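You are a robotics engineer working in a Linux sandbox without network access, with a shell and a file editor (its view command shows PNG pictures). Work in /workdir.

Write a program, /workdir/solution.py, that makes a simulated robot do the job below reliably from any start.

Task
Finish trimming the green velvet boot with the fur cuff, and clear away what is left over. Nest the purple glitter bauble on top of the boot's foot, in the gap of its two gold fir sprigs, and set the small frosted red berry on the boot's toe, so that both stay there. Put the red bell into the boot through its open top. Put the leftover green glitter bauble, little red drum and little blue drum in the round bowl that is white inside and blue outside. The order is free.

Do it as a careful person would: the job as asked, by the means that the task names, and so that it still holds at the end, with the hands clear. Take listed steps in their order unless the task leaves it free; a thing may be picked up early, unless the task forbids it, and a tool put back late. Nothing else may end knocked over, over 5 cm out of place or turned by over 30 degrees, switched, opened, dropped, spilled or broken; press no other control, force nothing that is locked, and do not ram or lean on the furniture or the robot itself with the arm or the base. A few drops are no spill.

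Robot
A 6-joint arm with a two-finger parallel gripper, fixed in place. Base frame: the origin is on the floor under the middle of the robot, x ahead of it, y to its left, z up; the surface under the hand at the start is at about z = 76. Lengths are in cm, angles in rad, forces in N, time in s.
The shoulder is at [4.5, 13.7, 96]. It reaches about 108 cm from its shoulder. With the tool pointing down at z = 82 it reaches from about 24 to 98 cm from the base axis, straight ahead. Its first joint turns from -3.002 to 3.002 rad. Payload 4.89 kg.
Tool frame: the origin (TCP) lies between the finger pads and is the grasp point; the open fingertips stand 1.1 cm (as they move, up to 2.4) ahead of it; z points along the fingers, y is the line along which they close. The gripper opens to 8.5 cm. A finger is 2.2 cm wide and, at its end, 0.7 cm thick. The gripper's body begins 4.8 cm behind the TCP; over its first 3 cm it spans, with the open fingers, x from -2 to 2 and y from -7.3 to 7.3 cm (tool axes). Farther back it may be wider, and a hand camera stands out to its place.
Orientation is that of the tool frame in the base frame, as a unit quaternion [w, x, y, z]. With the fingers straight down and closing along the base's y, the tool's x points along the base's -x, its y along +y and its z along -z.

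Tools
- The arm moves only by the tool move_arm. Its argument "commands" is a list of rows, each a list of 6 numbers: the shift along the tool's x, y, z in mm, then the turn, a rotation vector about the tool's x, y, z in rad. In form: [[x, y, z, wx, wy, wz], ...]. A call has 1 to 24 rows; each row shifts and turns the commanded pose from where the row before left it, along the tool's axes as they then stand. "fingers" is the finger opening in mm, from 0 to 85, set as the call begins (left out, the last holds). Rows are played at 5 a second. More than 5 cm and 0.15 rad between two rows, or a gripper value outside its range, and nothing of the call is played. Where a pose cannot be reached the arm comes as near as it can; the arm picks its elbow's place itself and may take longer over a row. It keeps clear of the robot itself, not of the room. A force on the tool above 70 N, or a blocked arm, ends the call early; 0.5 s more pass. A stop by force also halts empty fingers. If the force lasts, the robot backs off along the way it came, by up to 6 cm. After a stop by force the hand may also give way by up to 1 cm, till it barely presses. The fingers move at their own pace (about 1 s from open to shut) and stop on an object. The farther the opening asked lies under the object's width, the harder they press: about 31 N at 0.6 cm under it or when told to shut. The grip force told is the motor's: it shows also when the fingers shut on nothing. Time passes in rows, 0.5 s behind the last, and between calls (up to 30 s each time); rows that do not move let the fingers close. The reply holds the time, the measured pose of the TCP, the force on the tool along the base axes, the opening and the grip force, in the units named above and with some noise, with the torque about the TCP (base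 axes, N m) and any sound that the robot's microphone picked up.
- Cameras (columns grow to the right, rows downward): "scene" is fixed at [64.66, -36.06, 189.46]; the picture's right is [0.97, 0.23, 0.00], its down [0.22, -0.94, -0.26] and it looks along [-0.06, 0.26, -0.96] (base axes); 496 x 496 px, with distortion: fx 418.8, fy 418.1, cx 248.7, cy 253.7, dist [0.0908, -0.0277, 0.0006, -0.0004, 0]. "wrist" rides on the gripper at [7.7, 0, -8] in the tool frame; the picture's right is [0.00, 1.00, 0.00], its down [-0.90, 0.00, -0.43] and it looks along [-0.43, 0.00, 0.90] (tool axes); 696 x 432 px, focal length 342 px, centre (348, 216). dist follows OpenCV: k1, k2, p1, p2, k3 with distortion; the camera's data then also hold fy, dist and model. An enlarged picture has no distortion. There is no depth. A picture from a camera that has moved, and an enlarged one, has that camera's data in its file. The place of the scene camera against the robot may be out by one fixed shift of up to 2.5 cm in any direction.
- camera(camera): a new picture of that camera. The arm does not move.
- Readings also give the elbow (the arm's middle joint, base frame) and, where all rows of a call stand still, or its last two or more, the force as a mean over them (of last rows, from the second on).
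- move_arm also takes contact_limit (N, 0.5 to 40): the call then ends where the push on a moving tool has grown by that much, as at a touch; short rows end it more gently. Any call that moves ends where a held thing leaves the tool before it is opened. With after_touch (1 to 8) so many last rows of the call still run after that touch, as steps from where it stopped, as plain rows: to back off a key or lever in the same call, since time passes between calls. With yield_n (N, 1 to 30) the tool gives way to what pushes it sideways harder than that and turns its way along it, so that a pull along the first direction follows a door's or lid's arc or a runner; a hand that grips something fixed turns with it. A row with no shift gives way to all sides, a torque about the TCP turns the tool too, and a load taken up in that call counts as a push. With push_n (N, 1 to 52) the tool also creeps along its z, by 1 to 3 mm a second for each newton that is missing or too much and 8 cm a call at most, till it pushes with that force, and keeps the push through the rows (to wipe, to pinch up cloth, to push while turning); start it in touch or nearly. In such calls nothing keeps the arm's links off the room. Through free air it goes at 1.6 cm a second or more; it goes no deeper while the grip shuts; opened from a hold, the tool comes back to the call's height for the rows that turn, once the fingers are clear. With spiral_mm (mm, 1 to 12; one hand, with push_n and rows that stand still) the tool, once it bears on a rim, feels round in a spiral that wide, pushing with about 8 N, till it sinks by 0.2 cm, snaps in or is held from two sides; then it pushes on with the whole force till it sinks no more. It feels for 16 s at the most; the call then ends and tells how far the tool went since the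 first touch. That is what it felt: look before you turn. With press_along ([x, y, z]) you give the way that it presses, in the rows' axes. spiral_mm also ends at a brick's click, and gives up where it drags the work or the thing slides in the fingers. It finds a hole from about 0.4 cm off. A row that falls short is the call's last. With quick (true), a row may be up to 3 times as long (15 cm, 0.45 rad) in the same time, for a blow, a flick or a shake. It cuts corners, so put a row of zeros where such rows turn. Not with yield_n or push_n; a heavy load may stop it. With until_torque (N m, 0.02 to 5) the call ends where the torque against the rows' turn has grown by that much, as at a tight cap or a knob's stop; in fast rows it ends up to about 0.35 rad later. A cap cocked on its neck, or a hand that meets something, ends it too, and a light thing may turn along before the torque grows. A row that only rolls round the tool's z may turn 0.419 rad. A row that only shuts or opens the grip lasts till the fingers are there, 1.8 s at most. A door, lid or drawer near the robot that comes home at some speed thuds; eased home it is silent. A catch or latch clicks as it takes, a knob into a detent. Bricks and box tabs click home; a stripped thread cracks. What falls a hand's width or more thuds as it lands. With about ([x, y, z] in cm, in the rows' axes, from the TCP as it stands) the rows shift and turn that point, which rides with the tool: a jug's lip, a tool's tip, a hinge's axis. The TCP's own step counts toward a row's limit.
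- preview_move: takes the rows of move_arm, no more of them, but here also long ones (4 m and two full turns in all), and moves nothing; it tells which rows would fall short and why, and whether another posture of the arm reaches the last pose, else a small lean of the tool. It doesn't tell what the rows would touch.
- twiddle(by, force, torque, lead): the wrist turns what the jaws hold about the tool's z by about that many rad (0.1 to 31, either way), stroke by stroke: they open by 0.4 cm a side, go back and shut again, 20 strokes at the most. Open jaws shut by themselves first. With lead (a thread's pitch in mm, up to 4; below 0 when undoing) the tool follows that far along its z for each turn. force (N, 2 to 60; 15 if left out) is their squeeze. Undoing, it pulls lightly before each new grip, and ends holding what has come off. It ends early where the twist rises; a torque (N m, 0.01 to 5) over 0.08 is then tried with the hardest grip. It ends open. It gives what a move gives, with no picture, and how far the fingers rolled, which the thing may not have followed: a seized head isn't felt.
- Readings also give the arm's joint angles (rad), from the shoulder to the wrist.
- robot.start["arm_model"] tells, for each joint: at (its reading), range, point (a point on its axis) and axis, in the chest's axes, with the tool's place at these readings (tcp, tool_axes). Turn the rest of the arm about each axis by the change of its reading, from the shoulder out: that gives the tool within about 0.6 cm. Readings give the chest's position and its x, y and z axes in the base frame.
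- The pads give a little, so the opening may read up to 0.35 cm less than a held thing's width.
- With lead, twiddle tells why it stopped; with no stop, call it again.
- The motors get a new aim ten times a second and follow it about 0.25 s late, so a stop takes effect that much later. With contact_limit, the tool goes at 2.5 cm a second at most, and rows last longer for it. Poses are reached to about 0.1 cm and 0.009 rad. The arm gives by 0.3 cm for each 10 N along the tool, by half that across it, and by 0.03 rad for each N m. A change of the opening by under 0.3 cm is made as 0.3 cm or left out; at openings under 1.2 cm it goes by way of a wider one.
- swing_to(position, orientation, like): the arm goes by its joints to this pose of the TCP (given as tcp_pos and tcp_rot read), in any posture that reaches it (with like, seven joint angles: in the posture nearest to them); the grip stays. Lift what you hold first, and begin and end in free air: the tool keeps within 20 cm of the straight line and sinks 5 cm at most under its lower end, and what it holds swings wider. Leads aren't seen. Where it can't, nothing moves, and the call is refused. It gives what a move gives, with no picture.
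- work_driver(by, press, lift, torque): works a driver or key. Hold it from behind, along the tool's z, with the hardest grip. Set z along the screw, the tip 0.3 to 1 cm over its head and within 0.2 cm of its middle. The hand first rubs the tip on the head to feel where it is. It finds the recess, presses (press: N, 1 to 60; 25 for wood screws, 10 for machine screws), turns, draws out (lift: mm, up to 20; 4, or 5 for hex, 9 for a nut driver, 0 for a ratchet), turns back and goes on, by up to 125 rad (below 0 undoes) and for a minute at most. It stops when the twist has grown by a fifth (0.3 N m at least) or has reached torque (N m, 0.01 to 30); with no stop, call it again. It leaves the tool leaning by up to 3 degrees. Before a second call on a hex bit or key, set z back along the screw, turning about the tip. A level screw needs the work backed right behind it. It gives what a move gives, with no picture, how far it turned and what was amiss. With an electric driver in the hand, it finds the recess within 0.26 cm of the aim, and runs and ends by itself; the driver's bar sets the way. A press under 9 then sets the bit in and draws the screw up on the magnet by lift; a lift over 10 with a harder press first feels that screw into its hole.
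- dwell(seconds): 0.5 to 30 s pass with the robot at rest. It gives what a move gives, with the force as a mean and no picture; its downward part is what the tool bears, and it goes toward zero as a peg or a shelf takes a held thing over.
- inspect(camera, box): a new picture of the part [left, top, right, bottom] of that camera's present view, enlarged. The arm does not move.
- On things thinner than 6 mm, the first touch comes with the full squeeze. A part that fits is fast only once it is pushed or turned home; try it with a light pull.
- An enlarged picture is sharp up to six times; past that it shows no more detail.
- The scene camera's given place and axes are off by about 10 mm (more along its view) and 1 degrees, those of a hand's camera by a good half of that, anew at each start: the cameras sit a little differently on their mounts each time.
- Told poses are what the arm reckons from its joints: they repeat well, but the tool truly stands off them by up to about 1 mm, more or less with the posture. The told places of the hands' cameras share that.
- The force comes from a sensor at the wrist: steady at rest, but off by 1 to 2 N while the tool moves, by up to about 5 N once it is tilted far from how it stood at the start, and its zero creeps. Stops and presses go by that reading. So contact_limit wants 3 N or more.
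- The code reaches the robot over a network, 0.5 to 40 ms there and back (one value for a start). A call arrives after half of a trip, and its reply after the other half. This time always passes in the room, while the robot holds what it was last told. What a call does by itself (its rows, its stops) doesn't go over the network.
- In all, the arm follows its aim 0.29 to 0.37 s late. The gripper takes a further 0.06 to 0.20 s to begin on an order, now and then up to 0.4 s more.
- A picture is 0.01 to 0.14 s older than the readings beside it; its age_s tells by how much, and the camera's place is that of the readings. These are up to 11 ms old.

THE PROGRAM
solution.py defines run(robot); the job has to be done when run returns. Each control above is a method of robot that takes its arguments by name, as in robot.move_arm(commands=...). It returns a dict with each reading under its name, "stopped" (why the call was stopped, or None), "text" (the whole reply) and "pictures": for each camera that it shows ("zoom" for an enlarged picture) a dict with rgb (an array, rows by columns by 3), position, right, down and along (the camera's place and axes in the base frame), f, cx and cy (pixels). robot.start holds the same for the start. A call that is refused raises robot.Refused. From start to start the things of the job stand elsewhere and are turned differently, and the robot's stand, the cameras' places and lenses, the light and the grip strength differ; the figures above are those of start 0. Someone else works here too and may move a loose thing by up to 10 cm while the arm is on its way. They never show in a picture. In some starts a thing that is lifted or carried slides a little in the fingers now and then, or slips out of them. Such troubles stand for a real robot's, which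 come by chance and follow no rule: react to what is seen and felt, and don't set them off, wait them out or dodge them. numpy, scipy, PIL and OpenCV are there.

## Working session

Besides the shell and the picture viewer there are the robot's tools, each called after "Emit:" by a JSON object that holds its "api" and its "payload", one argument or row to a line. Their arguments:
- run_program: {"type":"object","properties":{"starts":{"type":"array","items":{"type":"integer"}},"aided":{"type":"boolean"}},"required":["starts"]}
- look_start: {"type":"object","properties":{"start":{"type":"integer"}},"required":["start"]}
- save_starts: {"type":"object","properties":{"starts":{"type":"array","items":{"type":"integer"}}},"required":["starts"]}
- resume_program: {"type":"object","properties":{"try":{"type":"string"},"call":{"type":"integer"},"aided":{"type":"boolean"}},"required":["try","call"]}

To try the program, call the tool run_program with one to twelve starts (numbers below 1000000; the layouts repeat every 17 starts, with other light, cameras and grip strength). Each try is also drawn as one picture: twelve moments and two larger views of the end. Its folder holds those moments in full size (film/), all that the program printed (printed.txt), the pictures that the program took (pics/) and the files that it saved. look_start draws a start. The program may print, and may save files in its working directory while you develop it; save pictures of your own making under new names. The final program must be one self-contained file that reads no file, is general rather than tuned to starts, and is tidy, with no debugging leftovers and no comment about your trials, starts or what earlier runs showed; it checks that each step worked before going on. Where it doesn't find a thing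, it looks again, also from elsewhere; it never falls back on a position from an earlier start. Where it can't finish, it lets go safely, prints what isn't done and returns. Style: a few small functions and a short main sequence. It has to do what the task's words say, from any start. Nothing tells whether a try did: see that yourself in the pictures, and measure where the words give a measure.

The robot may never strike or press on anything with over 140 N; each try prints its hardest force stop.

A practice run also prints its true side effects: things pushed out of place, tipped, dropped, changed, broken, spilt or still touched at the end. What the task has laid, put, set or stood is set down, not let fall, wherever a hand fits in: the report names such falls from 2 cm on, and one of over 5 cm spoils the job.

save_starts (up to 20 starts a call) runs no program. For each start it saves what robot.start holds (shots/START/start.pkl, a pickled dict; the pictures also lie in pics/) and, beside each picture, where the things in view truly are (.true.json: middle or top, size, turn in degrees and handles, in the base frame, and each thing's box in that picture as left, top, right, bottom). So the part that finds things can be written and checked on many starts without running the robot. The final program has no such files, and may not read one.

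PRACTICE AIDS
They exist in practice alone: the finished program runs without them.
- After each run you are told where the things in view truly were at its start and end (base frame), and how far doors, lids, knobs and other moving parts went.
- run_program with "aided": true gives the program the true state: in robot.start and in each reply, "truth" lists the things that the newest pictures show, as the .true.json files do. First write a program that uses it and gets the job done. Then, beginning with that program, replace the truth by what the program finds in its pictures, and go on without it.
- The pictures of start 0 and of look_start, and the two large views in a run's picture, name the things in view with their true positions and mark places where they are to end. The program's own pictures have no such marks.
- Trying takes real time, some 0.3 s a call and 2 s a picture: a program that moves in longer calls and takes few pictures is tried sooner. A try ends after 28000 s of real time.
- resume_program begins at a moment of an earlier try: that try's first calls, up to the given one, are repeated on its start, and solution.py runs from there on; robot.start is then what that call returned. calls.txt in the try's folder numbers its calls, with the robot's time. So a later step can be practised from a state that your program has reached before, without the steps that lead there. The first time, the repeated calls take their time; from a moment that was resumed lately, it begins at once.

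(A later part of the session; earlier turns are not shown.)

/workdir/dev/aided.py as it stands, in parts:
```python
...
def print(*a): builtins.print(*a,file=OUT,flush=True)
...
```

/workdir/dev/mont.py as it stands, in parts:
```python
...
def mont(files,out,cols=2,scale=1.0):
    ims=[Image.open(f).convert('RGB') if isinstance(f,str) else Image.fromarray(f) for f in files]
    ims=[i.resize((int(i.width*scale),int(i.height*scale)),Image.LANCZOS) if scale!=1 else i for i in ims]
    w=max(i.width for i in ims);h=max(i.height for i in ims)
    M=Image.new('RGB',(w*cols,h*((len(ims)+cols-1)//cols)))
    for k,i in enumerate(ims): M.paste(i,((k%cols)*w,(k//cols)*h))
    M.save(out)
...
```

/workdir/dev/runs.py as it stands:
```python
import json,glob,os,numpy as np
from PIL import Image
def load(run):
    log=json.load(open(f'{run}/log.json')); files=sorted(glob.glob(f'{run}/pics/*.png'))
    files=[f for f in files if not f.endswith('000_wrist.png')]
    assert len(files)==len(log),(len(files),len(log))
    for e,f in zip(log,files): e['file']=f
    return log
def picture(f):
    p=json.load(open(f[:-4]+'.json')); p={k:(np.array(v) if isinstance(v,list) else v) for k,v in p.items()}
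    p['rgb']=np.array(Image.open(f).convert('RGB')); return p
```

```bash
cd /workdir; for s in 1 2 3 5 6 7 8 9; do echo "# $s"; awk '/^==/{printf "\n%s: ",$2} /in hand/{gsub(/ +/," ");sub(/ in hand/,"");printf "%s ",$0} /down/{gsub(/ +/," ");printf "%s",$0} /place yaw/{printf " yaw%s %s ",$3,g} /^choose/{g="gap"$4" lean"$6} /TROUBLE|TEXT|END/{printf " | %s",$0}' runs/009_start$s/log.txt | grep -v '^drum' | cut -c1-210; echo; done
```

```text
# 1

bell:  [-0.8 -0.16 1.62] 2.32  [-0.85 -0.17 1.66] 2.32  down [-0.01 0.01 0. ] |   TEXT 45 heard: thud
green:  [-0.35 0.04 1.67] 2.96  [-0.42 -0.01 1.63] 2.96  down [-0.05 0.07 -0.26]
purple:  [-0.51 -0.07 1.72] 2.96  yaw-30.0 gap0.52 lean0.32  [-0.52 0. 1.72] 2.96  down [ 0.01 -0.01 0.04]
berry:  [-0.33 -0.06 1.88] 1.64  yaw0.0 gap1.08 lean0.0  [-0.34 -0.01 1.85] 1.64  down [-0.02 -0.01 -0.01] | END purple [ 4.05  0.66 83.5 ] 17 | END berry [ 7.34 -0.38 82.8 ] 0

# 2

bell:  [-0.69 -0.01 1.14] 2.4  [-1.58 0.1 1.1 ] 2.12  down [-0.01 0.02 0.08]
green:  [ 0.45 -0.03 1.6 ] 2.96  [0.46 0.02 1.64] 2.96  down [-0.05 0.01 -1.42]
purple:  [-0.4 0.12 1.64] 2.96  yaw-80.0 gap0.56 lean0.32  [-0.37 0.01 1.69] 2.96  down [-0.07 -0.01 0.12]
berry:  [-0.33 0.04 1.81] 1.64  yaw0.0 gap1.0 lean0.08  [-0.24 0.01 1.59] 1.56  down [-0.03 -0.05 0.17] | END purple [ 4.11  0.64 83.5 ] 13 | END berry [ 7.4  -0.56 82.8 ] 36

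# 3

bell:  [1.06 0.11 0.89] 2.24  [0.98 0.06 0.88] 2.24  down [-0.02 -0.07 0.02]
green:  [ 0.45 -0.01 1.64] 2.96  [ 0.47 -0.02 1.57] 2.96  down [-0.04 -0.03 -1.05]
purple:  [-0.34 0.04 1.78] 2.96  yaw-30.0 gap0.52 lean0.32  [-0.34 -0.08 1.81] 2.96  down [ 0.02 0.01 -0.05]
berry:  [0.44 0.04 1.9 ] 1.64  yaw-0.0 gap0.8 lean0.0  [ 0.45 -0.03 1.91] 1.64  down [ 0.04 -0.02 -0.06] | END purple [ 4.3   0.61 83.5 ] 18 | END berry [ 8.21 -0.35 82.8 ] 0

# 5

bell:  [ 0.61 -0.01 1.17] 2.44  [0.61 0.02 1.12] 2.44  down [-0.01 0.01 0.03]
green:  [-0.4 0.08 1.63] 2.96  [-0.39 0.06 1.28] 2.96  down [-0.02 0.01 -0.26]
purple:  [-0.45 0.05 1.66] 2.96  yaw-20.0 gap0.44 lean0.24  [-0.39 -0.09 1.72] 2.96  down [ 0.02 -0.02 -0. ]
berry:  [-0.31 -0.08 1.87] 1.65  yaw0.0 gap1.0 lean0.0  [-0.27 -0.07 1.89] 1.65  down [-0.02 -0.01 -0.06] | END purple [ 4.13  0.56 83.5 ] 17 | END berry [ 7.43 -0.41 82.8 ] 0

# 6

bell:  [ 0.83 -0.02 1.45] 2.41  [1.5 0.05 1.42] 2.23  down [0.02 0.01 0.02]
green:  [-0.3 0.08 1.57] 2.95  [-0.3 -0. 1.28] 2.95  down [-0.06 -0.02 -0.31]
purple:  [-0.32 0.02 1.68] 2.95  yaw-30.0 gap0.52 lean0.32  [-0.32 0.08 1.8 ] 2.95  down [ 0.02 0.01 -0.03]
berry:  [-0.32 0.08 1.78] 1.58  yaw0.0 gap0.98 lean0.0  [-0.35 0.11 1.69] 1.55  down [-0.03 0.02 0.15] | END purple [ 4.13  0.52 83.5 ] 18 | END berry [ 7.33 -0.33 82.8 ] 0

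# 7

bell:  [-0.73 -0.04 1.26] 2.45  [-0.81 -0.01 1.25] 2.45  down [0.04 0.01 0.05]
green:  [-0.31 -0.01 1.58] 2.95  [-0.33 -0.07 1.65] 2.95  down [ 0.07 0.01 -0.25]
purple:  [-0.37 -0.06 1.67] 2.95  yaw-10.0 gap0.21 lean0.08  [-0.29 0.07 1.7 ] 2.95  down [-0.02 -0.05 0. ]
berry:  [ 0.32 -0.03 1.87] 1.64  yaw-0.0 gap0.9 lean0.0  [0.32 0.01 1.68] 1.6  down [-0.01 -0.06 0.2 ] | END purple [ 4.21  0.5  83.5 ] 4 | END berry [ 7.96 -0.57 82.8 ] 36

# 8

bell:  [ 0.76 -0.12 1.36] 2.35  [ 0.77 -0.09 1.38] 2.35  down [-0.06 0.03 -0.02]
green:  [-0.36 -0.03 1.64] 2.97  [-0.39 0.03 1.71] 2.97  down [-0.04 0.03 -0.28]
purple:  [-0.41 -0. 1.69] 2.97  yaw-62.0 gap0.51 lean0.4  [-0.47 -0.02 1.69] 2.97  down [-0.01 0.02 0.08]
berry:  [-0.27 0.01 1.83] 1.65  yaw-30.0 gap1.06 lean0.16  [-0.25 -0.01 1.92] 1.65  down [ 0.04 0.01 -0.06] | END purple [ 4.1   0.43 83.6 ] 23 | END berry [ 7.33 -0.32 82.8 ] 0

# 9

bell:  [ 0.71 -0.05 1.11] 2.39  [0.75 0.02 1.18] 2.39  down [-0.01 -0.03 -0.01] |   TEXT 45 heard: thud
green:  [-0.39 0.05 1.6 ] 2.96  [-0.4 -0.03 1.59] 2.96  down [-0.08 0.04 -0.21]
purple:  [-0.37 0.02 1.63] 2.96  yaw-20.0 gap0.29 lean0.08  [-0.43 0.01 1.65] 2.96  down [ 0. -0.06 0.02]
berry:  [0.41 0.02 1.74] 1.64  yaw-10.0 gap1.21 lean0.0  [0.31 0. 1.82] 1.64  down [-0.02 -0. 0.07] | END purple [ 4.09  0.58 83.5 ] 7 | END berry [ 8.01 -0.54 82.8 ] 0
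```

```bash
cd /workdir && cat > dev/pic.py <<'EOF'

class Picture:
    """A picture with its camera; mount corrects the camera's told place and axes."""

    def __init__(self, data, mount=np.zeros(6)):
        self.data = data
        axes = np.array([data["right"], data["down"], data["along"]], float).T
        self.origin = data["position"] + axes @ mount[:3]
        self.axes = axes @ Rotation.from_rotvec(mount[3:]).as_matrix()
        self.lens = np.array([[data["f"], 0, data["cx"]], [0, data.get("fy", data["f"]), data["cy"]], [0, 0, 1]])
        self.rgb = np.ascontiguousarray(data["rgb"])
        if data.get("dist") is not None:
            self.rgb = cv2.undistort(self.rgb, self.lens, np.asarray(data["dist"], float))

    def pixels(self, points):
        q = (points - self.origin) @ self.axes @ self.lens.T
        return q[..., :2] / np.maximum(q[..., 2:], 0.1) - 0.5

    def rays(self, pixels):
        d = np.c_[np.add(pixels, 0.5), np.ones(len(pixels))] @ np.linalg.inv(self.lens).T @ self.axes.T
        return d / np.linalg.norm(d, axis=1, keepdims=True)

    def on_level(self, pixels, z):
        d = self.rays(pixels)
        return self.origin + d * (z - self.origin[2]) / np.minimum(d[:, 2:], -0.05)

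    def scale(self, point):
        """Pixels to the centimetre at a point."""
        return self.lens[0, 0] / ((point - self.origin) @ self.axes[:, 2])
EOF
cat > dev/data.py <<'EOF'
import sys,glob,json,pickle; sys.path.insert(0,'/workdir/dev')
from runs import *; from mont import mont
exec(open('/workdir/dev/base.py').read()); exec(open('/workdir/dev/pic.py').read())
RUNS=['runs/005_start0','runs/008_start13']+sorted(glob.glob('runs/009_*'))
def start_truth(s):
    T=json.load(open(f'/workdir/shots/{s}/pics/000_scene.true.json'))['things']; out={}
    g=lambda n:[t for t in T if t['name']==n]
    for k,n,i in (('purple','glitter bauble',0),('green','glitter bauble',1),('drum1','drum ornament',0),('drum2','drum ornament',1),('bell','bell ornament',0),('berry','frosted craft berry',0),('boot','velvet boot ornament',0),('bowl','cereal bowl',0)): out[k]=g(n)[i]
    return out
def sno(run): return int(run.split('start')[-1])
EOF
python3 - <<'EOF'
import sys; sys.path.insert(0,'dev')
from data import *
ims=[]
for run in RUNS:
    L=load(run); T=start_truth(sno(run)); tiles=[Picture(picture(e['file'])) for e in L if e['label']=='tile']
    for k in ('purple','green','drum1','drum2','bell','berry'):
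        c=np.array(T[k]['centre']); t=min(tiles,key=lambda t:abs(t.pixels(c)-248).max()); u,v=t.pixels(c).astype(int)
        ims.append(cv2.resize(np.pad(t.rgb,((60,60),(60,60),(0,0)))[v+60-40:v+60+40,u+60-40:u+60+40],None,fx=1.5,fy=1.5,interpolation=cv2.INTER_NEAREST))
mont(ims,'view/a.png',12)
EOF
```

```text
(no output)
```

View /workdir/view/a.png

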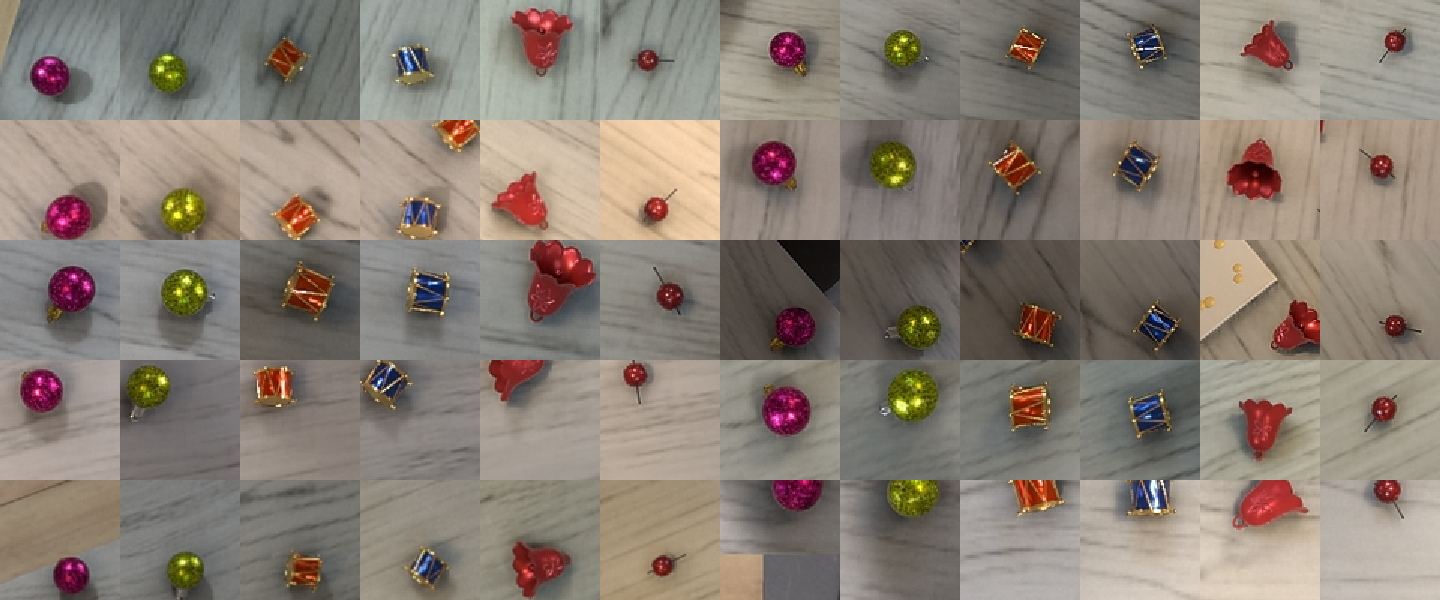

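```bash
cd /workdir && ls . dev runs && cat dev/base.py
```

```text
.:
dev
pics
runs
shots
solution.py
start0
view

dev:
aided.py
base.py
boot0.py
boot1.py
c4.npy
cal0.py
data.py
mont.py
motion.py
pic.py
runs.py
show.sh

runs:
002_start4
003_start4
004_start4
005_start0
005_start13
006_start4
007_start4
008_start13
009_start1
009_start2
009_start3
009_start5
009_start6
009_start7
009_start8
009_start9
from itertools import combinations

import cv2
import numpy as np
from scipy.optimize import least_squares, minimize
from scipy.spatial.transform import Rotation

TABLE = 76.0
TRAVEL = 95.5
UP = np.array([0.0, 0.0, 1.0])
SHOULDER = np.array([6.0, 0.0, 96.0])
CAMERA = np.array([7.7, 0.0, -8.0])
FOOT = TABLE + 6.0
RIM = TABLE + 13.0
SPRIGS = ([(1.6, 1.3, 0.6), (2.7, 1.6, 1.3), (3.55, 2.6, 2.6), (3.7, 3.7, 2.9), (3.6, 3, 1), (4.9, 6, 2), (1, 3, 2.7)],
          [(3.1, -1.8, 0.4), (3.3, -2.5, 1.15), (4.9, -2.9, 1.2), (5.7, -3.3, 1), (6.8, -6, 2.2), (2.7, -5.5, 2.6)])


def wrap(angle):
    return (angle + np.pi) % (2 * np.pi) - np.pi


def heading(v):
    return np.arctan2(v[..., 1], v[..., 0])


def level(angle):
    return np.stack([np.cos(angle), np.sin(angle), np.zeros_like(angle)], -1)


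def spin(angle):
    return Rotation.from_rotvec(np.multiply.outer(angle, UP)).as_matrix()


def placed(points, pose):
    """Points given in a thing's own frame, in the base frame; pose is (x, y, yaw)."""
    return np.asarray(points, float) @ spin(pose[2]).T + [pose[0], pose[1], 0]


def oval(u, v, z, a, b, power=2.0, n=48):
    t = np.linspace(0, 2 * np.pi, n, endpoint=False)
    r = (abs(np.cos(t) / a) ** power + abs(np.sin(t) / b) ** power) ** (-1 / power)
    return level(t) * r[:, None] + [u, v, z]


def pointing(yaw, lean=(0.0, 0.0, 0.0)):
    """Fingers down, the camera behind them as seen along yaw, then leant by a rotation vector."""
    return Rotation.from_rotvec(lean).as_matrix() @ spin(yaw) @ np.diag([-1.0, 1.0, -1.0])


def orientations(yaw):
    """Tool orientations to choose from: all round from yaw, upright and leaning every way."""
    leans = [np.zeros(3)] + [a * level(yaw + t) for a in np.arange(0.08, 0.7, 0.08)
                             for t in np.arange(12) * np.pi / 6]
    yaws = yaw + np.arange(36) * np.pi / 18
    return np.concatenate([pointing(yaws, lean) for lean in leans])


def posture(p, R):
    """First joint's angle, distance from shoulder to wrist and last joint's angle at a pose."""
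    wrist = p - 24.2 * R[..., 2] - SHOULDER
    first = heading(wrist) - np.arcsin(np.minimum(1, 13.35 / np.hypot(wrist[..., 0], wrist[..., 1])))
    side = level(first + np.pi / 2)
    back = np.cross(side, R[..., 2])
    back /= np.linalg.norm(back, axis=-1, keepdims=True)
    stretch = np.linalg.norm(wrist + 10 * back - 13.35 * side, axis=-1)
    return first, stretch, np.arctan2(-(back * R[..., 1]).sum(-1), (back * R[..., 0]).sum(-1))


def in_reach(p, R):
    _, stretch, last = posture(p, R)
    return (stretch > 17.5) & (stretch < 80.8) & (abs(last) < 2.85)


def lean_of(R):
    return np.arccos(np.clip(-R[..., 2, 2], -1, 1))


def backed(p, R, z):
    """The place at height z from which the tool comes to p along its fingers."""
    return p + R[..., 2] * ((z - p[..., 2]) / R[..., 2, 2])[..., None]


def fingertip(opening):
    return min(2.4, np.sqrt(5.71 ** 2 - (opening / 2 - 0.5) ** 2) - 3.2)


def hand_boxes(opening):
    """The hand as boxes (low corner, high corner) in the tool frame."""
    t, w = fingertip(opening), opening / 2
    finger = [[[-1.1, w, t - 2], [1.1, w + 0.8, t]],
              [[-1.2, w, t - 4], [1.2, w + 1.4, t - 2]],
              [[-1.8, 0, t - 5.2], [1.8, w + 2.1, t - 4]],
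              [[-2, 0, t - 6.6], [2, w + 3.1, t - 5.2]],
              [[-2, 0, t - 8], [2, 5.3 + w / 2, t - 6.6]],
              [[-2, 0, -12], [2, 6.4 + w / 4, t - 8]]]
    mirrored = np.sort(np.multiply(finger, [1, -1, 1]), axis=1)
    body = [[[-3.8, -3.8, -30], [3.8, 3.8, -7.5]], [[-6.2, -2, -13], [0, 2, -8.3]],
            [[4, -2, -12], [10.2, 2, -6.5]]]
    return np.concatenate([finger, mirrored, body])


def clearance(p, R, boxes, cloud):
    """Least distance between the boxes of a tool at p, R and a cloud of points."""
    local = (cloud - p) @ R
    out = np.maximum(boxes[:, None, 0] - local, local - boxes[:, None, 1])
    return (np.linalg.norm(np.maximum(out, 0), axis=-1) + np.minimum(out.max(-1), 0)).min(initial=9.0)


class Trouble(Exception):
    """A step did not work out."""


class Arm:
    def __init__(self, robot):
        self.robot, self.state = robot, robot.start

    @property
    def pose(self):
        return (np.array(self.state["tcp_pos"], float),
                Rotation.from_quat(np.roll(self.state["tcp_rot"], -1)).as_matrix())

    def rows(self, poses, step, turn=0.14):
        (p0, R0), rows = self.pose, []
        for p1, R1 in poses:
            turning = Rotation.from_matrix(R0.T @ R1).as_rotvec()
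            n = max(1, int(np.ceil(max(np.linalg.norm(p1 - p0) / step, np.linalg.norm(turning) / turn))))
            for i in range(n):
                R = R0 @ Rotation.from_rotvec(turning * i / n).as_matrix()
                rows.append([*(10 * (p1 - p0) @ R / n).tolist(), *(turning / n).tolist()])
            p0, R0 = p1, R1
        return rows

    def follow(self, poses, step=4.5, **options):
        """Moves through the poses; tells whether it got to the last without a stop."""
        rows = self.rows(poses, step)
        for i in range(0, len(rows), 24):
            self.state = self.robot.move_arm(commands=rows[i:i + 24], **options)
            if self.state["stopped"]:
                return False
        return np.linalg.norm(self.pose[0] - poses[-1][0]) < 1.0

    def grip(self, opening):
        self.state = self.robot.move_arm(commands=[[0.0] * 6] * 3, fingers=float(10 * opening))
        return self.state["opening"]

    def route(self, p, R):
        """Poses on an arc round the robot, drawn in from the far edge of the table."""
        def polar(p, R):
            bearing, first = heading(p - SHOULDER), posture(p, R)[0]
            lean = Rotation.align_vectors([R[:, 2]], [-UP])[0]
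            yaw = first + wrap(heading(-lean.inv().apply(R[:, 0])) - first)
            return np.array([bearing, np.hypot(*(p - SHOULDER)[:2]), p[2], yaw, *lean.as_rotvec() @ spin(bearing)])
        a, b = polar(*self.pose), polar(p, R)
        n = int(max(abs(b - a) * [max(a[1], b[1]), 1, 1, 30, 30, 30, 30]) / 3.2) + 1
        poses = []
        for t in np.arange(1, n + 1) / n:
            bearing, radius, z, yaw, *lean = a + (b - a) * t
            radius -= min(max(radius - 86, 0), 60 * abs(b[0] - a[0]) * min(t, 1 - t))
            q, Q = SHOULDER + radius * level(bearing), pointing(yaw, spin(bearing) @ lean)
            q[2] = z
            stretch = posture(q, Q)[1]
            poses.append((q + (np.clip(stretch, 17, 81) - stretch) * level(bearing), Q))
        return poses

    def travel(self, p, R, **options):
        if not self.follow(self.route(p, R), **options):
            raise Trouble(self.state["stopped"] or "the arm fell short")

    def rise(self):
        p, R = self.pose
        if p[2] < TRAVEL - 0.5 and not self.follow([(backed(p, R, TRAVEL), R)], step=3):
            raise Trouble(self.state["stopped"] or "the arm fell short")

    def choose(self, p, R, cost, boxes=None, cloud=None, room=1.0):
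        """The cheapest of the poses that is in reach, from above too, and keeps clear of the cloud."""
        above = backed(p, R, np.maximum(TRAVEL, p[:, 2]))
        cost = np.where(in_reach(p, R) & in_reach(above, R), cost, np.inf)
        first, _, last = posture(p, R)
        cost += 0.03 * abs(last - posture(*self.pose)[2]) + 3 * np.maximum(0, abs(first) - 1.9)
        ranked = []
        for i in np.argsort(cost)[:1500]:
            if not np.isfinite(cost[i]) or len(ranked) > 8 and cost[i] > sorted(ranked)[3][0]:
                break
            gap = room if cloud is None else clearance(p[i], R[i], boxes, cloud)
            ranked.append((cost[i] + 2 * max(0, 1 - gap / room) ** 2, i, gap))
        for total, i, gap in sorted(ranked)[:12]:
            rows = self.rows(self.route(above[i], R[i])[::-4][::-1] + [(p[i], R[i])], 99, 9)
            if "fall short" not in self.robot.preview_move(commands=rows)["text"]:
                LOG('choose', round(total, 2), 'gap', round(gap, 2), 'lean', round(float(lean_of(R[i])), 2), 'roll', round(float(R[i][2, 1]), 2), np.round(posture(p[i], R[i]), 2))
                return p[i], R[i]
        raise Trouble("it is out of reach")


def boot_cloud(pose):
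    foot = [oval(0, -0.2, z, 10.3, 3.9, 2.8, 70) for z in (TABLE + 1, TABLE + 3.5, FOOT)]
    shaft = [oval(-4.9, -0.15, z, 4.5, 3.7, 2.5, 56) for z in np.arange(FOOT + 1, RIM + 0.1, 1)]
    cuff = [oval(-4.7, -0.1, z, 5.8, 4.8, 2.5, 56) for z in (RIM - 4, RIM - 2.7, RIM - 1.4, RIM - 0.2)]
    sprigs = [np.linspace(a, b, 6) + FOOT * UP for corners in SPRIGS for a, b in combinations(corners, 2)]
    return placed(np.concatenate(foot + shaft + cuff + sprigs), pose)


def bowl_cloud(pose):
    return placed(np.concatenate([oval(0, 0, TABLE + z, r, r) for r, z in ((4.3, 1.8), (5.6, 3.6), (6.45, 5.5))]), pose)


def ball_cloud(centre, r):
    return centre + np.concatenate([oval(0, 0, r * np.sin(t), r * np.cos(t), r * np.cos(t), n=14) for t in (0, 0.6, 1.2)])
```

```bash
cd /workdir && cat dev/aided.py dev/pic.py dev/data.py dev/runs.py dev/mont.py dev/cal0.py
```

```text
import json
DROP={}
import builtins
OUT=open('log.txt','w')
def print(*a): builtins.print(*a,file=OUT,flush=True)
def LOG(*a): print(*a)
KIND={'bell':dict(z=1.35,w=2.45,open=4.6,depth=0.9,r=2.1),'berry':dict(z=.8,w=1.6,open=3.6,depth=0.55,r=.8),
 'purple':dict(z=1.5,w=3,open=5,depth=0.7,r=1.5),'green':dict(z=1.5,w=3,open=5,depth=0.8,r=1.5),'drum':dict(z=1.25,w=2.2,open=4.6,depth=0.8,r=1.6)}
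class Spy:
    def __init__(s,robot):
        s.robot=robot; s.start=robot.start; s.log=[]; s.last={}; s.label=''; s.n=0; s.note(robot.start)
    def note(s,r):
        things=[t for t in r.get('truth',[]) if t['name'] in('glitter bauble','frosted craft berry','drum ornament','bell ornament','cereal bowl','velvet boot ornament')]
        s.things=things
        if r.get('pictures'): s.log.append(dict(label=s.label,n=s.n,truth=things,tcp=r.get('tcp_pos'),opening=r.get('opening')))
        if r.get('stopped'): print('  STOP',s.n,r['stopped'][:110],r.get('tcp_pos'),r.get('ft_force'),r.get('opening'))
        for l in r['text'].split('\n'):
            if 'reach' in l and 'every' not in l or 'sound' in l or 'heard' in l: print('  TEXT',s.n,l[:200])
    def __getattr__(s,k):
        def f(**kw):
            s.n+=1; r=getattr(s.robot,k)(**kw); s.note(r); return r
        return f

def run(robot):
    robot=Spy(robot)
    try: job(robot)
    finally: json.dump(robot.log,open('log.json','w'))

def job(robot):
    a=Arm(robot)
    names={'bell':'bell ornament','berry':'frosted craft berry','boot':'velvet boot ornament','bowl':'cereal bowl','purple':'glitter bauble','green':'glitter bauble','drum1':'drum ornament','drum2':'drum ornament'}
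    pos={}
    for k,n in names.items():
        L=[t for t in robot.things if t['name']==n]; pos[k]=L[1 if k in('green','drum2') else 0]
    def truth(k):
        L=[t for t in robot.things if t['name']==names[k]]
        twin={'purple':'green','green':'purple','drum1':'drum2','drum2':'drum1'}.get(k)
        if twin and len(L)==2: t=L[1 if k in('green','drum2') else 0]
        elif twin:
            if not L or np.linalg.norm(np.subtract(L[0]['centre'],pos[twin]['centre']))<1: return pos[k]
            t=L[0]
        elif L: t=L[0]
        else: return pos[k]
        d=np.linalg.norm(np.subtract(t['centre'],pos[k]['centre']))
        if d>0.15: print('   ',k,'now',t['centre'],t['yaw'],t['tilt'],'moved',round(d,1),'call',robot.n)
        pos[k]=t; return t
    def pose(k): t=truth(k); return np.array([*t['centre'][:2],np.radians(t['yaw'])])
    def snap(label,at=None,size=8):
        robot.label=label
        if at is None: return robot.camera(camera='wrist')
        p,R=a.pose; q=(at-p)@R-CAMERA; d=q@[-0.429,0,0.903]
        u,v=348+342.3*q[1]/d,216+342.3*(q@[-0.903,0,-0.429])/d; h=max(36,342.3*size/2/d)
        u=np.clip(u,h*1.6,696-h*1.6); v=np.clip(v,h,432-h)
        return robot.inspect(camera='wrist',box=[int(u-h*1.6),int(v-h),int(u+h*1.6),int(v+h)])
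    def look(point,z,slant=np.zeros(3),off=0.2):
        R=orientations(heading(point-SHOULDER)); ray=R@[-np.sin(off),0,np.cos(off)]
        eye=R@CAMERA; p=point-ray*((point[2]-z-eye[:,2])/ray[:,2])[:,None]-eye
        want=(slant-UP)/np.linalg.norm(slant-UP)
        far=np.maximum(0,np.hypot(*(p+eye-SHOULDER)[:,:2].T)-92)
        p[:,2]=z
        a.travel(*a.choose(p,R,np.arccos(np.clip(ray@want,-1,1))+0.8*lean_of(R)+0.05*far))
    def see_boot(label):
        b=pose('boot'); look(placed([2,0,FOOT+1],b),100,-0.2*level(b[2]),0.3); snap(label); return pose('boot')
    def see_bowl(label):
        b=pose('bowl'); look(placed([0,0,TABLE+4],b),97,off=0.3); snap(label); return pose('bowl')
    def world(skip):
        C=[boot_cloud(pose('boot')),bowl_cloud(pose('bowl'))]
        for k in pos:
            if k not in('boot','bowl',skip): C.append(ball_cloud(np.array(pos[k]['centre']),KIND[k.strip('12')]['r']))
        return np.concatenate(C)
    def near(cloud,p): return cloud[np.hypot(*(cloud-p)[:,:2].T)<20]
    def pick(k):
        K=KIND[k.strip('12')]
        a.grip(8.5) if a.state['opening']<8 else None
        look(np.array(truth(k)['centre']),TRAVEL); snap('look '+k); snap('zoom '+k,np.array(truth(k)['centre']),7)
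        t=truth(k); yaw=np.radians(t['yaw']); c=np.array(t['centre'])
        if k=='bell': c=c+0.7*level(yaw); c[2]+=1.35-1.7
        if k in('purple','green'): c=c-0.35*level(yaw)
        if k=='berry': c=c-0.35*level(yaw)
        R=orientations(yaw)
        axis=level(yaw)@R
        if k.startswith('drum'): mis=np.arccos(np.clip(abs(axis[:,1]),0,1))*3; mis=np.minimum(mis,0.4+3*np.arcsin(np.clip(abs(axis[:,1]),0,1)))
        elif k=='bell': mis=3*np.arcsin(np.clip(abs(axis[:,1]),0,1))
        else: mis=1.5*np.arcsin(np.clip(abs(axis[:,1]),0,1))**2+(axis[:,0]>0)*(k!='green')*0.6*(k=='purple')
        sag=1.1*abs(R[:,2,0])+(K['open']/2+0.7)*abs(R[:,2,1])
        depth=np.minimum(K['depth'],(K['z']-0.25-sag)/-R[:,2,2])
        p=c-R[...,2]*(fingertip(K['w'])-depth)[:,None]
        cost=mis+lean_of(R)+3*(K['depth']-depth)+np.where(depth<0.15,np.inf,0)
        p,R=a.choose(p,R,cost,hand_boxes(K['open']),near(world(k),c),1.2)
        a.travel(backed(p,R,TRAVEL),R,fingers=10*K['open'])
        a.follow([(p-4*R[:,2],R)]); snap('hover '+k)
        if np.linalg.norm(np.subtract(truth(k)['centre'],t['centre']))>0.5: raise Trouble('moved')
        if not a.follow([(p,R)],contact_limit=6): raise Trouble('touched')
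        w=a.grip(0); print('  grip',w,a.state['gripper_force']); truth(k)
        if w<1: raise Trouble('empty')
        a.rise(); snap('held '+k); t=truth(k); print('  in hand',((np.array(t['centre'])-a.pose[0])@a.pose[1]).round(2),a.state['opening'])
        return (c-p)@R, level(yaw)@R
    def put(k,p,R,slack,gap=1.2):
        a.travel(backed(p,R,TRAVEL),R); 
        if not a.follow([(p-3.5*R[:,2],R)],step=3): raise Trouble('stop')
        snap('over '+k); t=truth(k); truth('boot'); truth('bowl'); print('  in hand',((np.array(t['centre'])-a.pose[0])@a.pose[1]).round(2),a.state['opening'])
        a.follow([(p-0.8*R[:,2],R)],contact_limit=4) and a.follow([(p+0.2*R[:,2]*(k!='bell'),R)],step=0.15,contact_limit=3)
        print('  down',((a.pose[0]-p)@R).round(2)); truth(k)
        a.grip(a.state['opening']+slack); truth(k)
        a.follow([(a.pose[0]-3*R[:,2],R)],step=0.7); a.rise(); snap('left '+k); truth(k);truth('boot'); truth('bowl')
    def into_boot(k,held,axis):
        b=see_boot('carry boot')
        R0=orientations(b[2]); P=[];RR=[];C=[]
        mid=held-0.7*axis
        for deep in (1,2,3,4,4.7):
            rim=placed([-4.9,-0.15,RIM],b)
            P.append(rim+R0[...,2]*deep-R0@mid);RR.append(R0);C.append(2*lean_of(R0)-0.25*deep+0.3*abs(level(b[2])@R0)[:,0])
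        boxes=np.concatenate([hand_boxes(3.3),[[mid-[1.9,1.9,3],mid+[1.9,1.9,1.5]]]])
        put(k,*a.choose(np.concatenate(P),np.concatenate(RR),np.concatenate(C),boxes,near(boot_cloud(b),rim),0.9),0.8)
    def onto_boot(k,held,axis):
        K=KIND[k]; b=see_boot('carry boot')
        spots=placed({'purple':[[4.3,0.2,FOOT+1.5],[4.5,0.4,FOOT+1.5]],'berry':[[7.7,-0.4,FOOT+0.8]]}[k],b)
        R=orientations(b[2]); n=len(R); R=np.tile(R,(len(spots),1,1)); spot=np.repeat(spots,n,0)
        p=spot-R@held; ax=R@axis
        sag=1.1*abs(R[:,2,0])+(K['w']/2+0.9)*abs(R[:,2,1]); low=(p+R[...,2]*2.4)[:,2]-sag-FOOT
        p[:,2]+=np.maximum(0,0.1-low)
        cost=0.7*lean_of(R)+3*np.maximum(0,0.1-low)+0.1*(1-R[...,0]@level(b[2]))+(k=='purple')*0.2*(1+ax@level(b[2]))+0.5*abs(ax[:,2])+0.1*np.repeat(np.arange(len(spots)),n)
        cloud=near(world(k),spots[0]); cloud=cloud[(cloud[:,2]>FOOT+0.1)&(np.hypot(*(cloud-spots[0])[:,:2].T)<11)]
        p,R=a.choose(p,R,cost,hand_boxes(K['w']+0.4),cloud,0.8)
        print('  place yaw',np.degrees(wrap(heading(R[:,0])-b[2])).round(),'z',(R[:,2]@spin(b[2])).round(2),((p+R@held-[*b[:2],0])@spin(b[2])).round(2))
        put(k,p,R,0.45)
    def into_bowl(k,held,axis):
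        b=see_bowl('carry bowl'); b[2]=heading(np.r_[b[:2],0]-SHOULDER)
        u,v,z,turn={'drum1':(-1.5,0,2.1,0),'drum2':(1.5,0,2.1,0),'green':(0,2.7,2.6,np.pi/2)}[k]
        R=orientations(b[2]); spot=placed([u,v,TABLE+z+DROP.get(k,0)],b)
        put(k,*a.choose(spot-R@held,R,lean_of(R)+2*abs(R[...,1]@level(b[2]+turn))),0.7)
    for i in range(3):
        for j in range(3):
            robot.label='tile'; robot.inspect(camera='scene',box=[152*i,152*j,152*i+192,152*j+192])
    mid=np.median([pos[k]['centre'] for k in pos],0); mid[2]=TABLE; az=heading(mid-SHOULDER)
    for dy,z,lean in ((-1.2,100,0),(0,96,0.25),(1.2,104,0),(0,104,-0.15)):
        R=pointing(az+dy,-lean*level(az+dy+np.pi/2)); ray=R@[-0.33,0,0.94]; eye=R@CAMERA
        a.travel(mid-ray*(mid[2]-z-eye[2])/ray[2]-eye,R); snap('cal')
    see_boot('boot'); see_bowl('bowl')
    for k,dest in (('bell',into_boot),('drum1',into_bowl),('drum2',into_bowl),('green',into_bowl),('purple',onto_boot),('berry',onto_boot)):
        for attempt in range(3):
            print('==',k,robot.n,a.state['time'])
            try:
                dest(k,*pick(k)); break
            except Trouble as e:
                print('TROUBLE',e,a.state['opening'])
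                robot.label='scene'; robot.dwell(seconds=2); robot.camera(camera='scene'); truth(k)
                a.grip(min(8.5,a.state['opening']+1)); a.rise()
    a.grip(8.5); see_bowl('end bowl'); b=see_boot('end boot'); snap('end zoom',placed([5,0,FOOT],b),12)
    for k in('purple','berry'): print('END',k,((np.array(truth(k)['centre'])-[*b[:2],0])@spin(b[2])).round(2),truth(k)['tilt'])
    look(placed([-4.9,0,TABLE+6],b),100); snap('end inside',placed([-4.9,0,TABLE+6],b),12)

class Picture:
    """A picture with its camera; mount corrects the camera's told place and axes."""

    def __init__(self, data, mount=np.zeros(6)):
        self.data = data
        axes = np.array([data["right"], data["down"], data["along"]], float).T
        self.origin = data["position"] + axes @ mount[:3]
        self.axes = axes @ Rotation.from_rotvec(mount[3:]).as_matrix()
        self.lens = np.array([[data["f"], 0, data["cx"]], [0, data.get("fy", data["f"]), data["cy"]], [0, 0, 1]])
        self.rgb = np.ascontiguousarray(data["rgb"])
        if data.get("dist") is not None:
            self.rgb = cv2.undistort(self.rgb, self.lens, np.asarray(data["dist"], float))

    def pixels(self, points):
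        q = (points - self.origin) @ self.axes @ self.lens.T
        return q[..., :2] / np.maximum(q[..., 2:], 0.1) - 0.5

    def rays(self, pixels):
        d = np.c_[np.add(pixels, 0.5), np.ones(len(pixels))] @ np.linalg.inv(self.lens).T @ self.axes.T
        return d / np.linalg.norm(d, axis=1, keepdims=True)

    def on_level(self, pixels, z):
        d = self.rays(pixels)
        return self.origin + d * (z - self.origin[2]) / np.minimum(d[:, 2:], -0.05)

    def scale(self, point):
        """Pixels to the centimetre at a point."""
        return self.lens[0, 0] / ((point - self.origin) @ self.axes[:, 2])
import sys,glob,json,pickle; sys.path.insert(0,'/workdir/dev')
from runs import *; from mont import mont
exec(open('/workdir/dev/base.py').read()); exec(open('/workdir/dev/pic.py').read())
RUNS=['runs/005_start0','runs/008_start13']+sorted(glob.glob('runs/009_*'))
def start_truth(s):
    T=json.load(open(f'/workdir/shots/{s}/pics/000_scene.true.json'))['things']; out={}
    g=lambda n:[t for t in T if t['name']==n]
    for k,n,i in (('purple','glitter bauble',0),('green','glitter bauble',1),('drum1','drum ornament',0),('drum2','drum ornament',1),('bell','bell ornament',0),('berry','frosted craft berry',0),('boot','velvet boot ornament',0),('bowl','cereal bowl',0)): out[k]=g(n)[i]
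    return out
def sno(run): return int(run.split('start')[-1])
import json,glob,os,numpy as np
from PIL import Image
def load(run):
    log=json.load(open(f'{run}/log.json')); files=sorted(glob.glob(f'{run}/pics/*.png'))
    files=[f for f in files if not f.endswith('000_wrist.png')]
    assert len(files)==len(log),(len(files),len(log))
    for e,f in zip(log,files): e['file']=f
    return log
def picture(f):
    p=json.load(open(f[:-4]+'.json')); p={k:(np.array(v) if isinstance(v,list) else v) for k,v in p.items()}
    p['rgb']=np.array(Image.open(f).convert('RGB')); return p
import sys
from PIL import Image
def mont(files,out,cols=2,scale=1.0):
    ims=[Image.open(f).convert('RGB') if isinstance(f,str) else Image.fromarray(f) for f in files]
    ims=[i.resize((int(i.width*scale),int(i.height*scale)),Image.LANCZOS) if scale!=1 else i for i in ims]
    w=max(i.width for i in ims);h=max(i.height for i in ims)
    M=Image.new('RGB',(w*cols,h*((len(ims)+cols-1)//cols)))
    for k,i in enumerate(ims): M.paste(i,((k%cols)*w,(k//cols)*h))
    M.save(out)
if __name__=='__main__':
    mont(sys.argv[4:],sys.argv[1],int(sys.argv[2]),float(sys.argv[3]))
import pickle, numpy as np, cv2, itertools, json
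from scipy.spatial.transform import Rotation as Rot
from scipy.optimize import least_squares
S=pickle.load(open('runs/002_start4/shots.pkl','rb'))
st=pickle.load(open('shots/4/start.pkl','rb'))
P=[r['pictures']['wrist'] for n,r in S if 'wrist' in r['pictures']]+[st['pictures']['wrist']]
def cam(p,c):
    R=np.array([p['right'],p['down'],p['along']]).T
    return p['position']+R@c[:3], R@Rot.from_rotvec(c[3:6]).as_matrix()
def ground(p,uv,z,c,fs=1):
    o,R=cam(p,c); d=np.c_[(uv[:,0]-p['cx'])/p['f']/fs,(uv[:,1]-p['cy'])/p['f']/fs,np.ones(len(uv))]@R.T
    return o+d*((z-o[2])/d[:,2])[:,None]
def proj(p,X,c):
    o,R=cam(p,c); q=(X-o)@R
    return np.c_[q[:,0]/q[:,2]*p['f']+p['cx'],q[:,1]/q[:,2]*p['f']+p['cy']]
if __name__=='__main__':
    sift=cv2.SIFT_create(contrastThreshold=0.01)
    F=[sift.detectAndCompute(cv2.cvtColor(p['rgb'],cv2.COLOR_RGB2GRAY),None) for p in P]
    M=[]
    for i,j in itertools.combinations(range(len(P)),2):
        m=cv2.BFMatcher().knnMatch(F[i][1],F[j][1],k=2)
        m=[a for a,b in m if a.distance<0.8*b.distance]
        a=np.array([F[i][0][k.queryIdx].pt for k in m]);b=np.array([F[j][0][k.trainIdx].pt for k in m])
        d=np.linalg.norm(ground(P[i],a,76,np.zeros(6))-ground(P[j],b,76,np.zeros(6)),axis=1)
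        k=d<2.5; print(i,j,len(m),k.sum())
        if k.sum()>4: M.append((i,j,a[k],b[k]))
    for mode in range(4):
        def res(x):
            z=76+(x[6] if mode>0 else 0); fs=1+(x[7] if mode>1 else 0); off=x[8] if mode>2 else 0
            return np.concatenate([(ground(P[i],a+off,z,x,fs)-ground(P[j],b+off,z,x,fs))[:,:2].ravel() for i,j,a,b in M]+[x[6:]*0.001])
        x=np.zeros(9)
        for sc in(0.5,0.1,0.05): x=least_squares(res,x,loss='cauchy',f_scale=sc).x
        r=res(x); print(mode,x.round(4),np.degrees(x[3:6]).round(2),np.median(abs(r)),len(r))
        if mode==0: np.save('dev/c4.npy',x[:6])
```

```bash
cd /workdir && ls runs/009_start2/pics | head -80; python -c "
import sys; sys.path.insert(0,'dev')
from data import *
for r in RUNS:
    L=load(r); 
    files=[e['file'] for e in L if e['label']=='tile']
    print(r,len(L),len(files))
L=load(RUNS[3]); mont([e['file'] for e in L if e['label']=='tile'],'view/t.png',3,0.9) 
"; cat shots/2/pics/000_scene.json
```

```text
000_scene.json
000_scene.png
000_wrist.json
000_wrist.png
001_zoom.json
001_zoom.png
002_zoom.json
002_zoom.png
003_zoom.json
003_zoom.png
004_zoom.json
004_zoom.png
005_zoom.json
005_zoom.png
006_zoom.json
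006_zoom.png
007_zoom.json
007_zoom.png
008_zoom.json
008_zoom.png
009_zoom.json
009_zoom.png
011_wrist.json
011_wrist.png
014_wrist.json
014_wrist.png
016_wrist.json
016_wrist.png
019_wrist.json
019_wrist.png
022_wrist.json
022_wrist.png
027_wrist.json
027_wrist.png
030_wrist.json
030_wrist.png
031_zoom.json
031_zoom.png
036_wrist.json
036_wrist.png
041_wrist.json
041_wrist.png
044_wrist.json
044_wrist.png
049_wrist.json
049_wrist.png
057_wrist.json
057_wrist.png
062_wrist.json
062_wrist.png
063_zoom.json
063_zoom.png
067_wrist.json
067_wrist.png
072_wrist.json
072_wrist.png
076_wrist.json
076_wrist.png
081_wrist.json
081_wrist.png
088_wrist.json
088_wrist.png
093_wrist.json
093_wrist.png
094_zoom.json
094_zoom.png
099_wrist.json
099_wrist.png
104_wrist.json
104_wrist.png
107_wrist.json
107_wrist.png
112_wrist.json
112_wrist.png
119_wrist.json
119_wrist.png
124_wrist.json
124_wrist.png
125_zoom.json
125_zoom.png
runs/005_start0 67 9
runs/008_start13 62 9
runs/009_start1 62 9
runs/009_start2 62 9
runs/009_start3 62 9
runs/009_start5 62 9
runs/009_start6 62 9
runs/009_start7 62 9
runs/009_start8 62 9
runs/009_start9 62 9
{"position": [59.9, 15.75, 189.96], "right": [-0.988, -0.1546, 0.0], "down": [-0.1529, 0.977, -0.1485], "along": [0.023, -0.1467, -0.9889], "f": 439.1, "cx": 248.7, "cy": 253.7, "fy": 438.4, "dist": [0.0908, -0.0277, 0.0006, -0.0004, 0], "model": "radial", "age_s": 0.048}
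```

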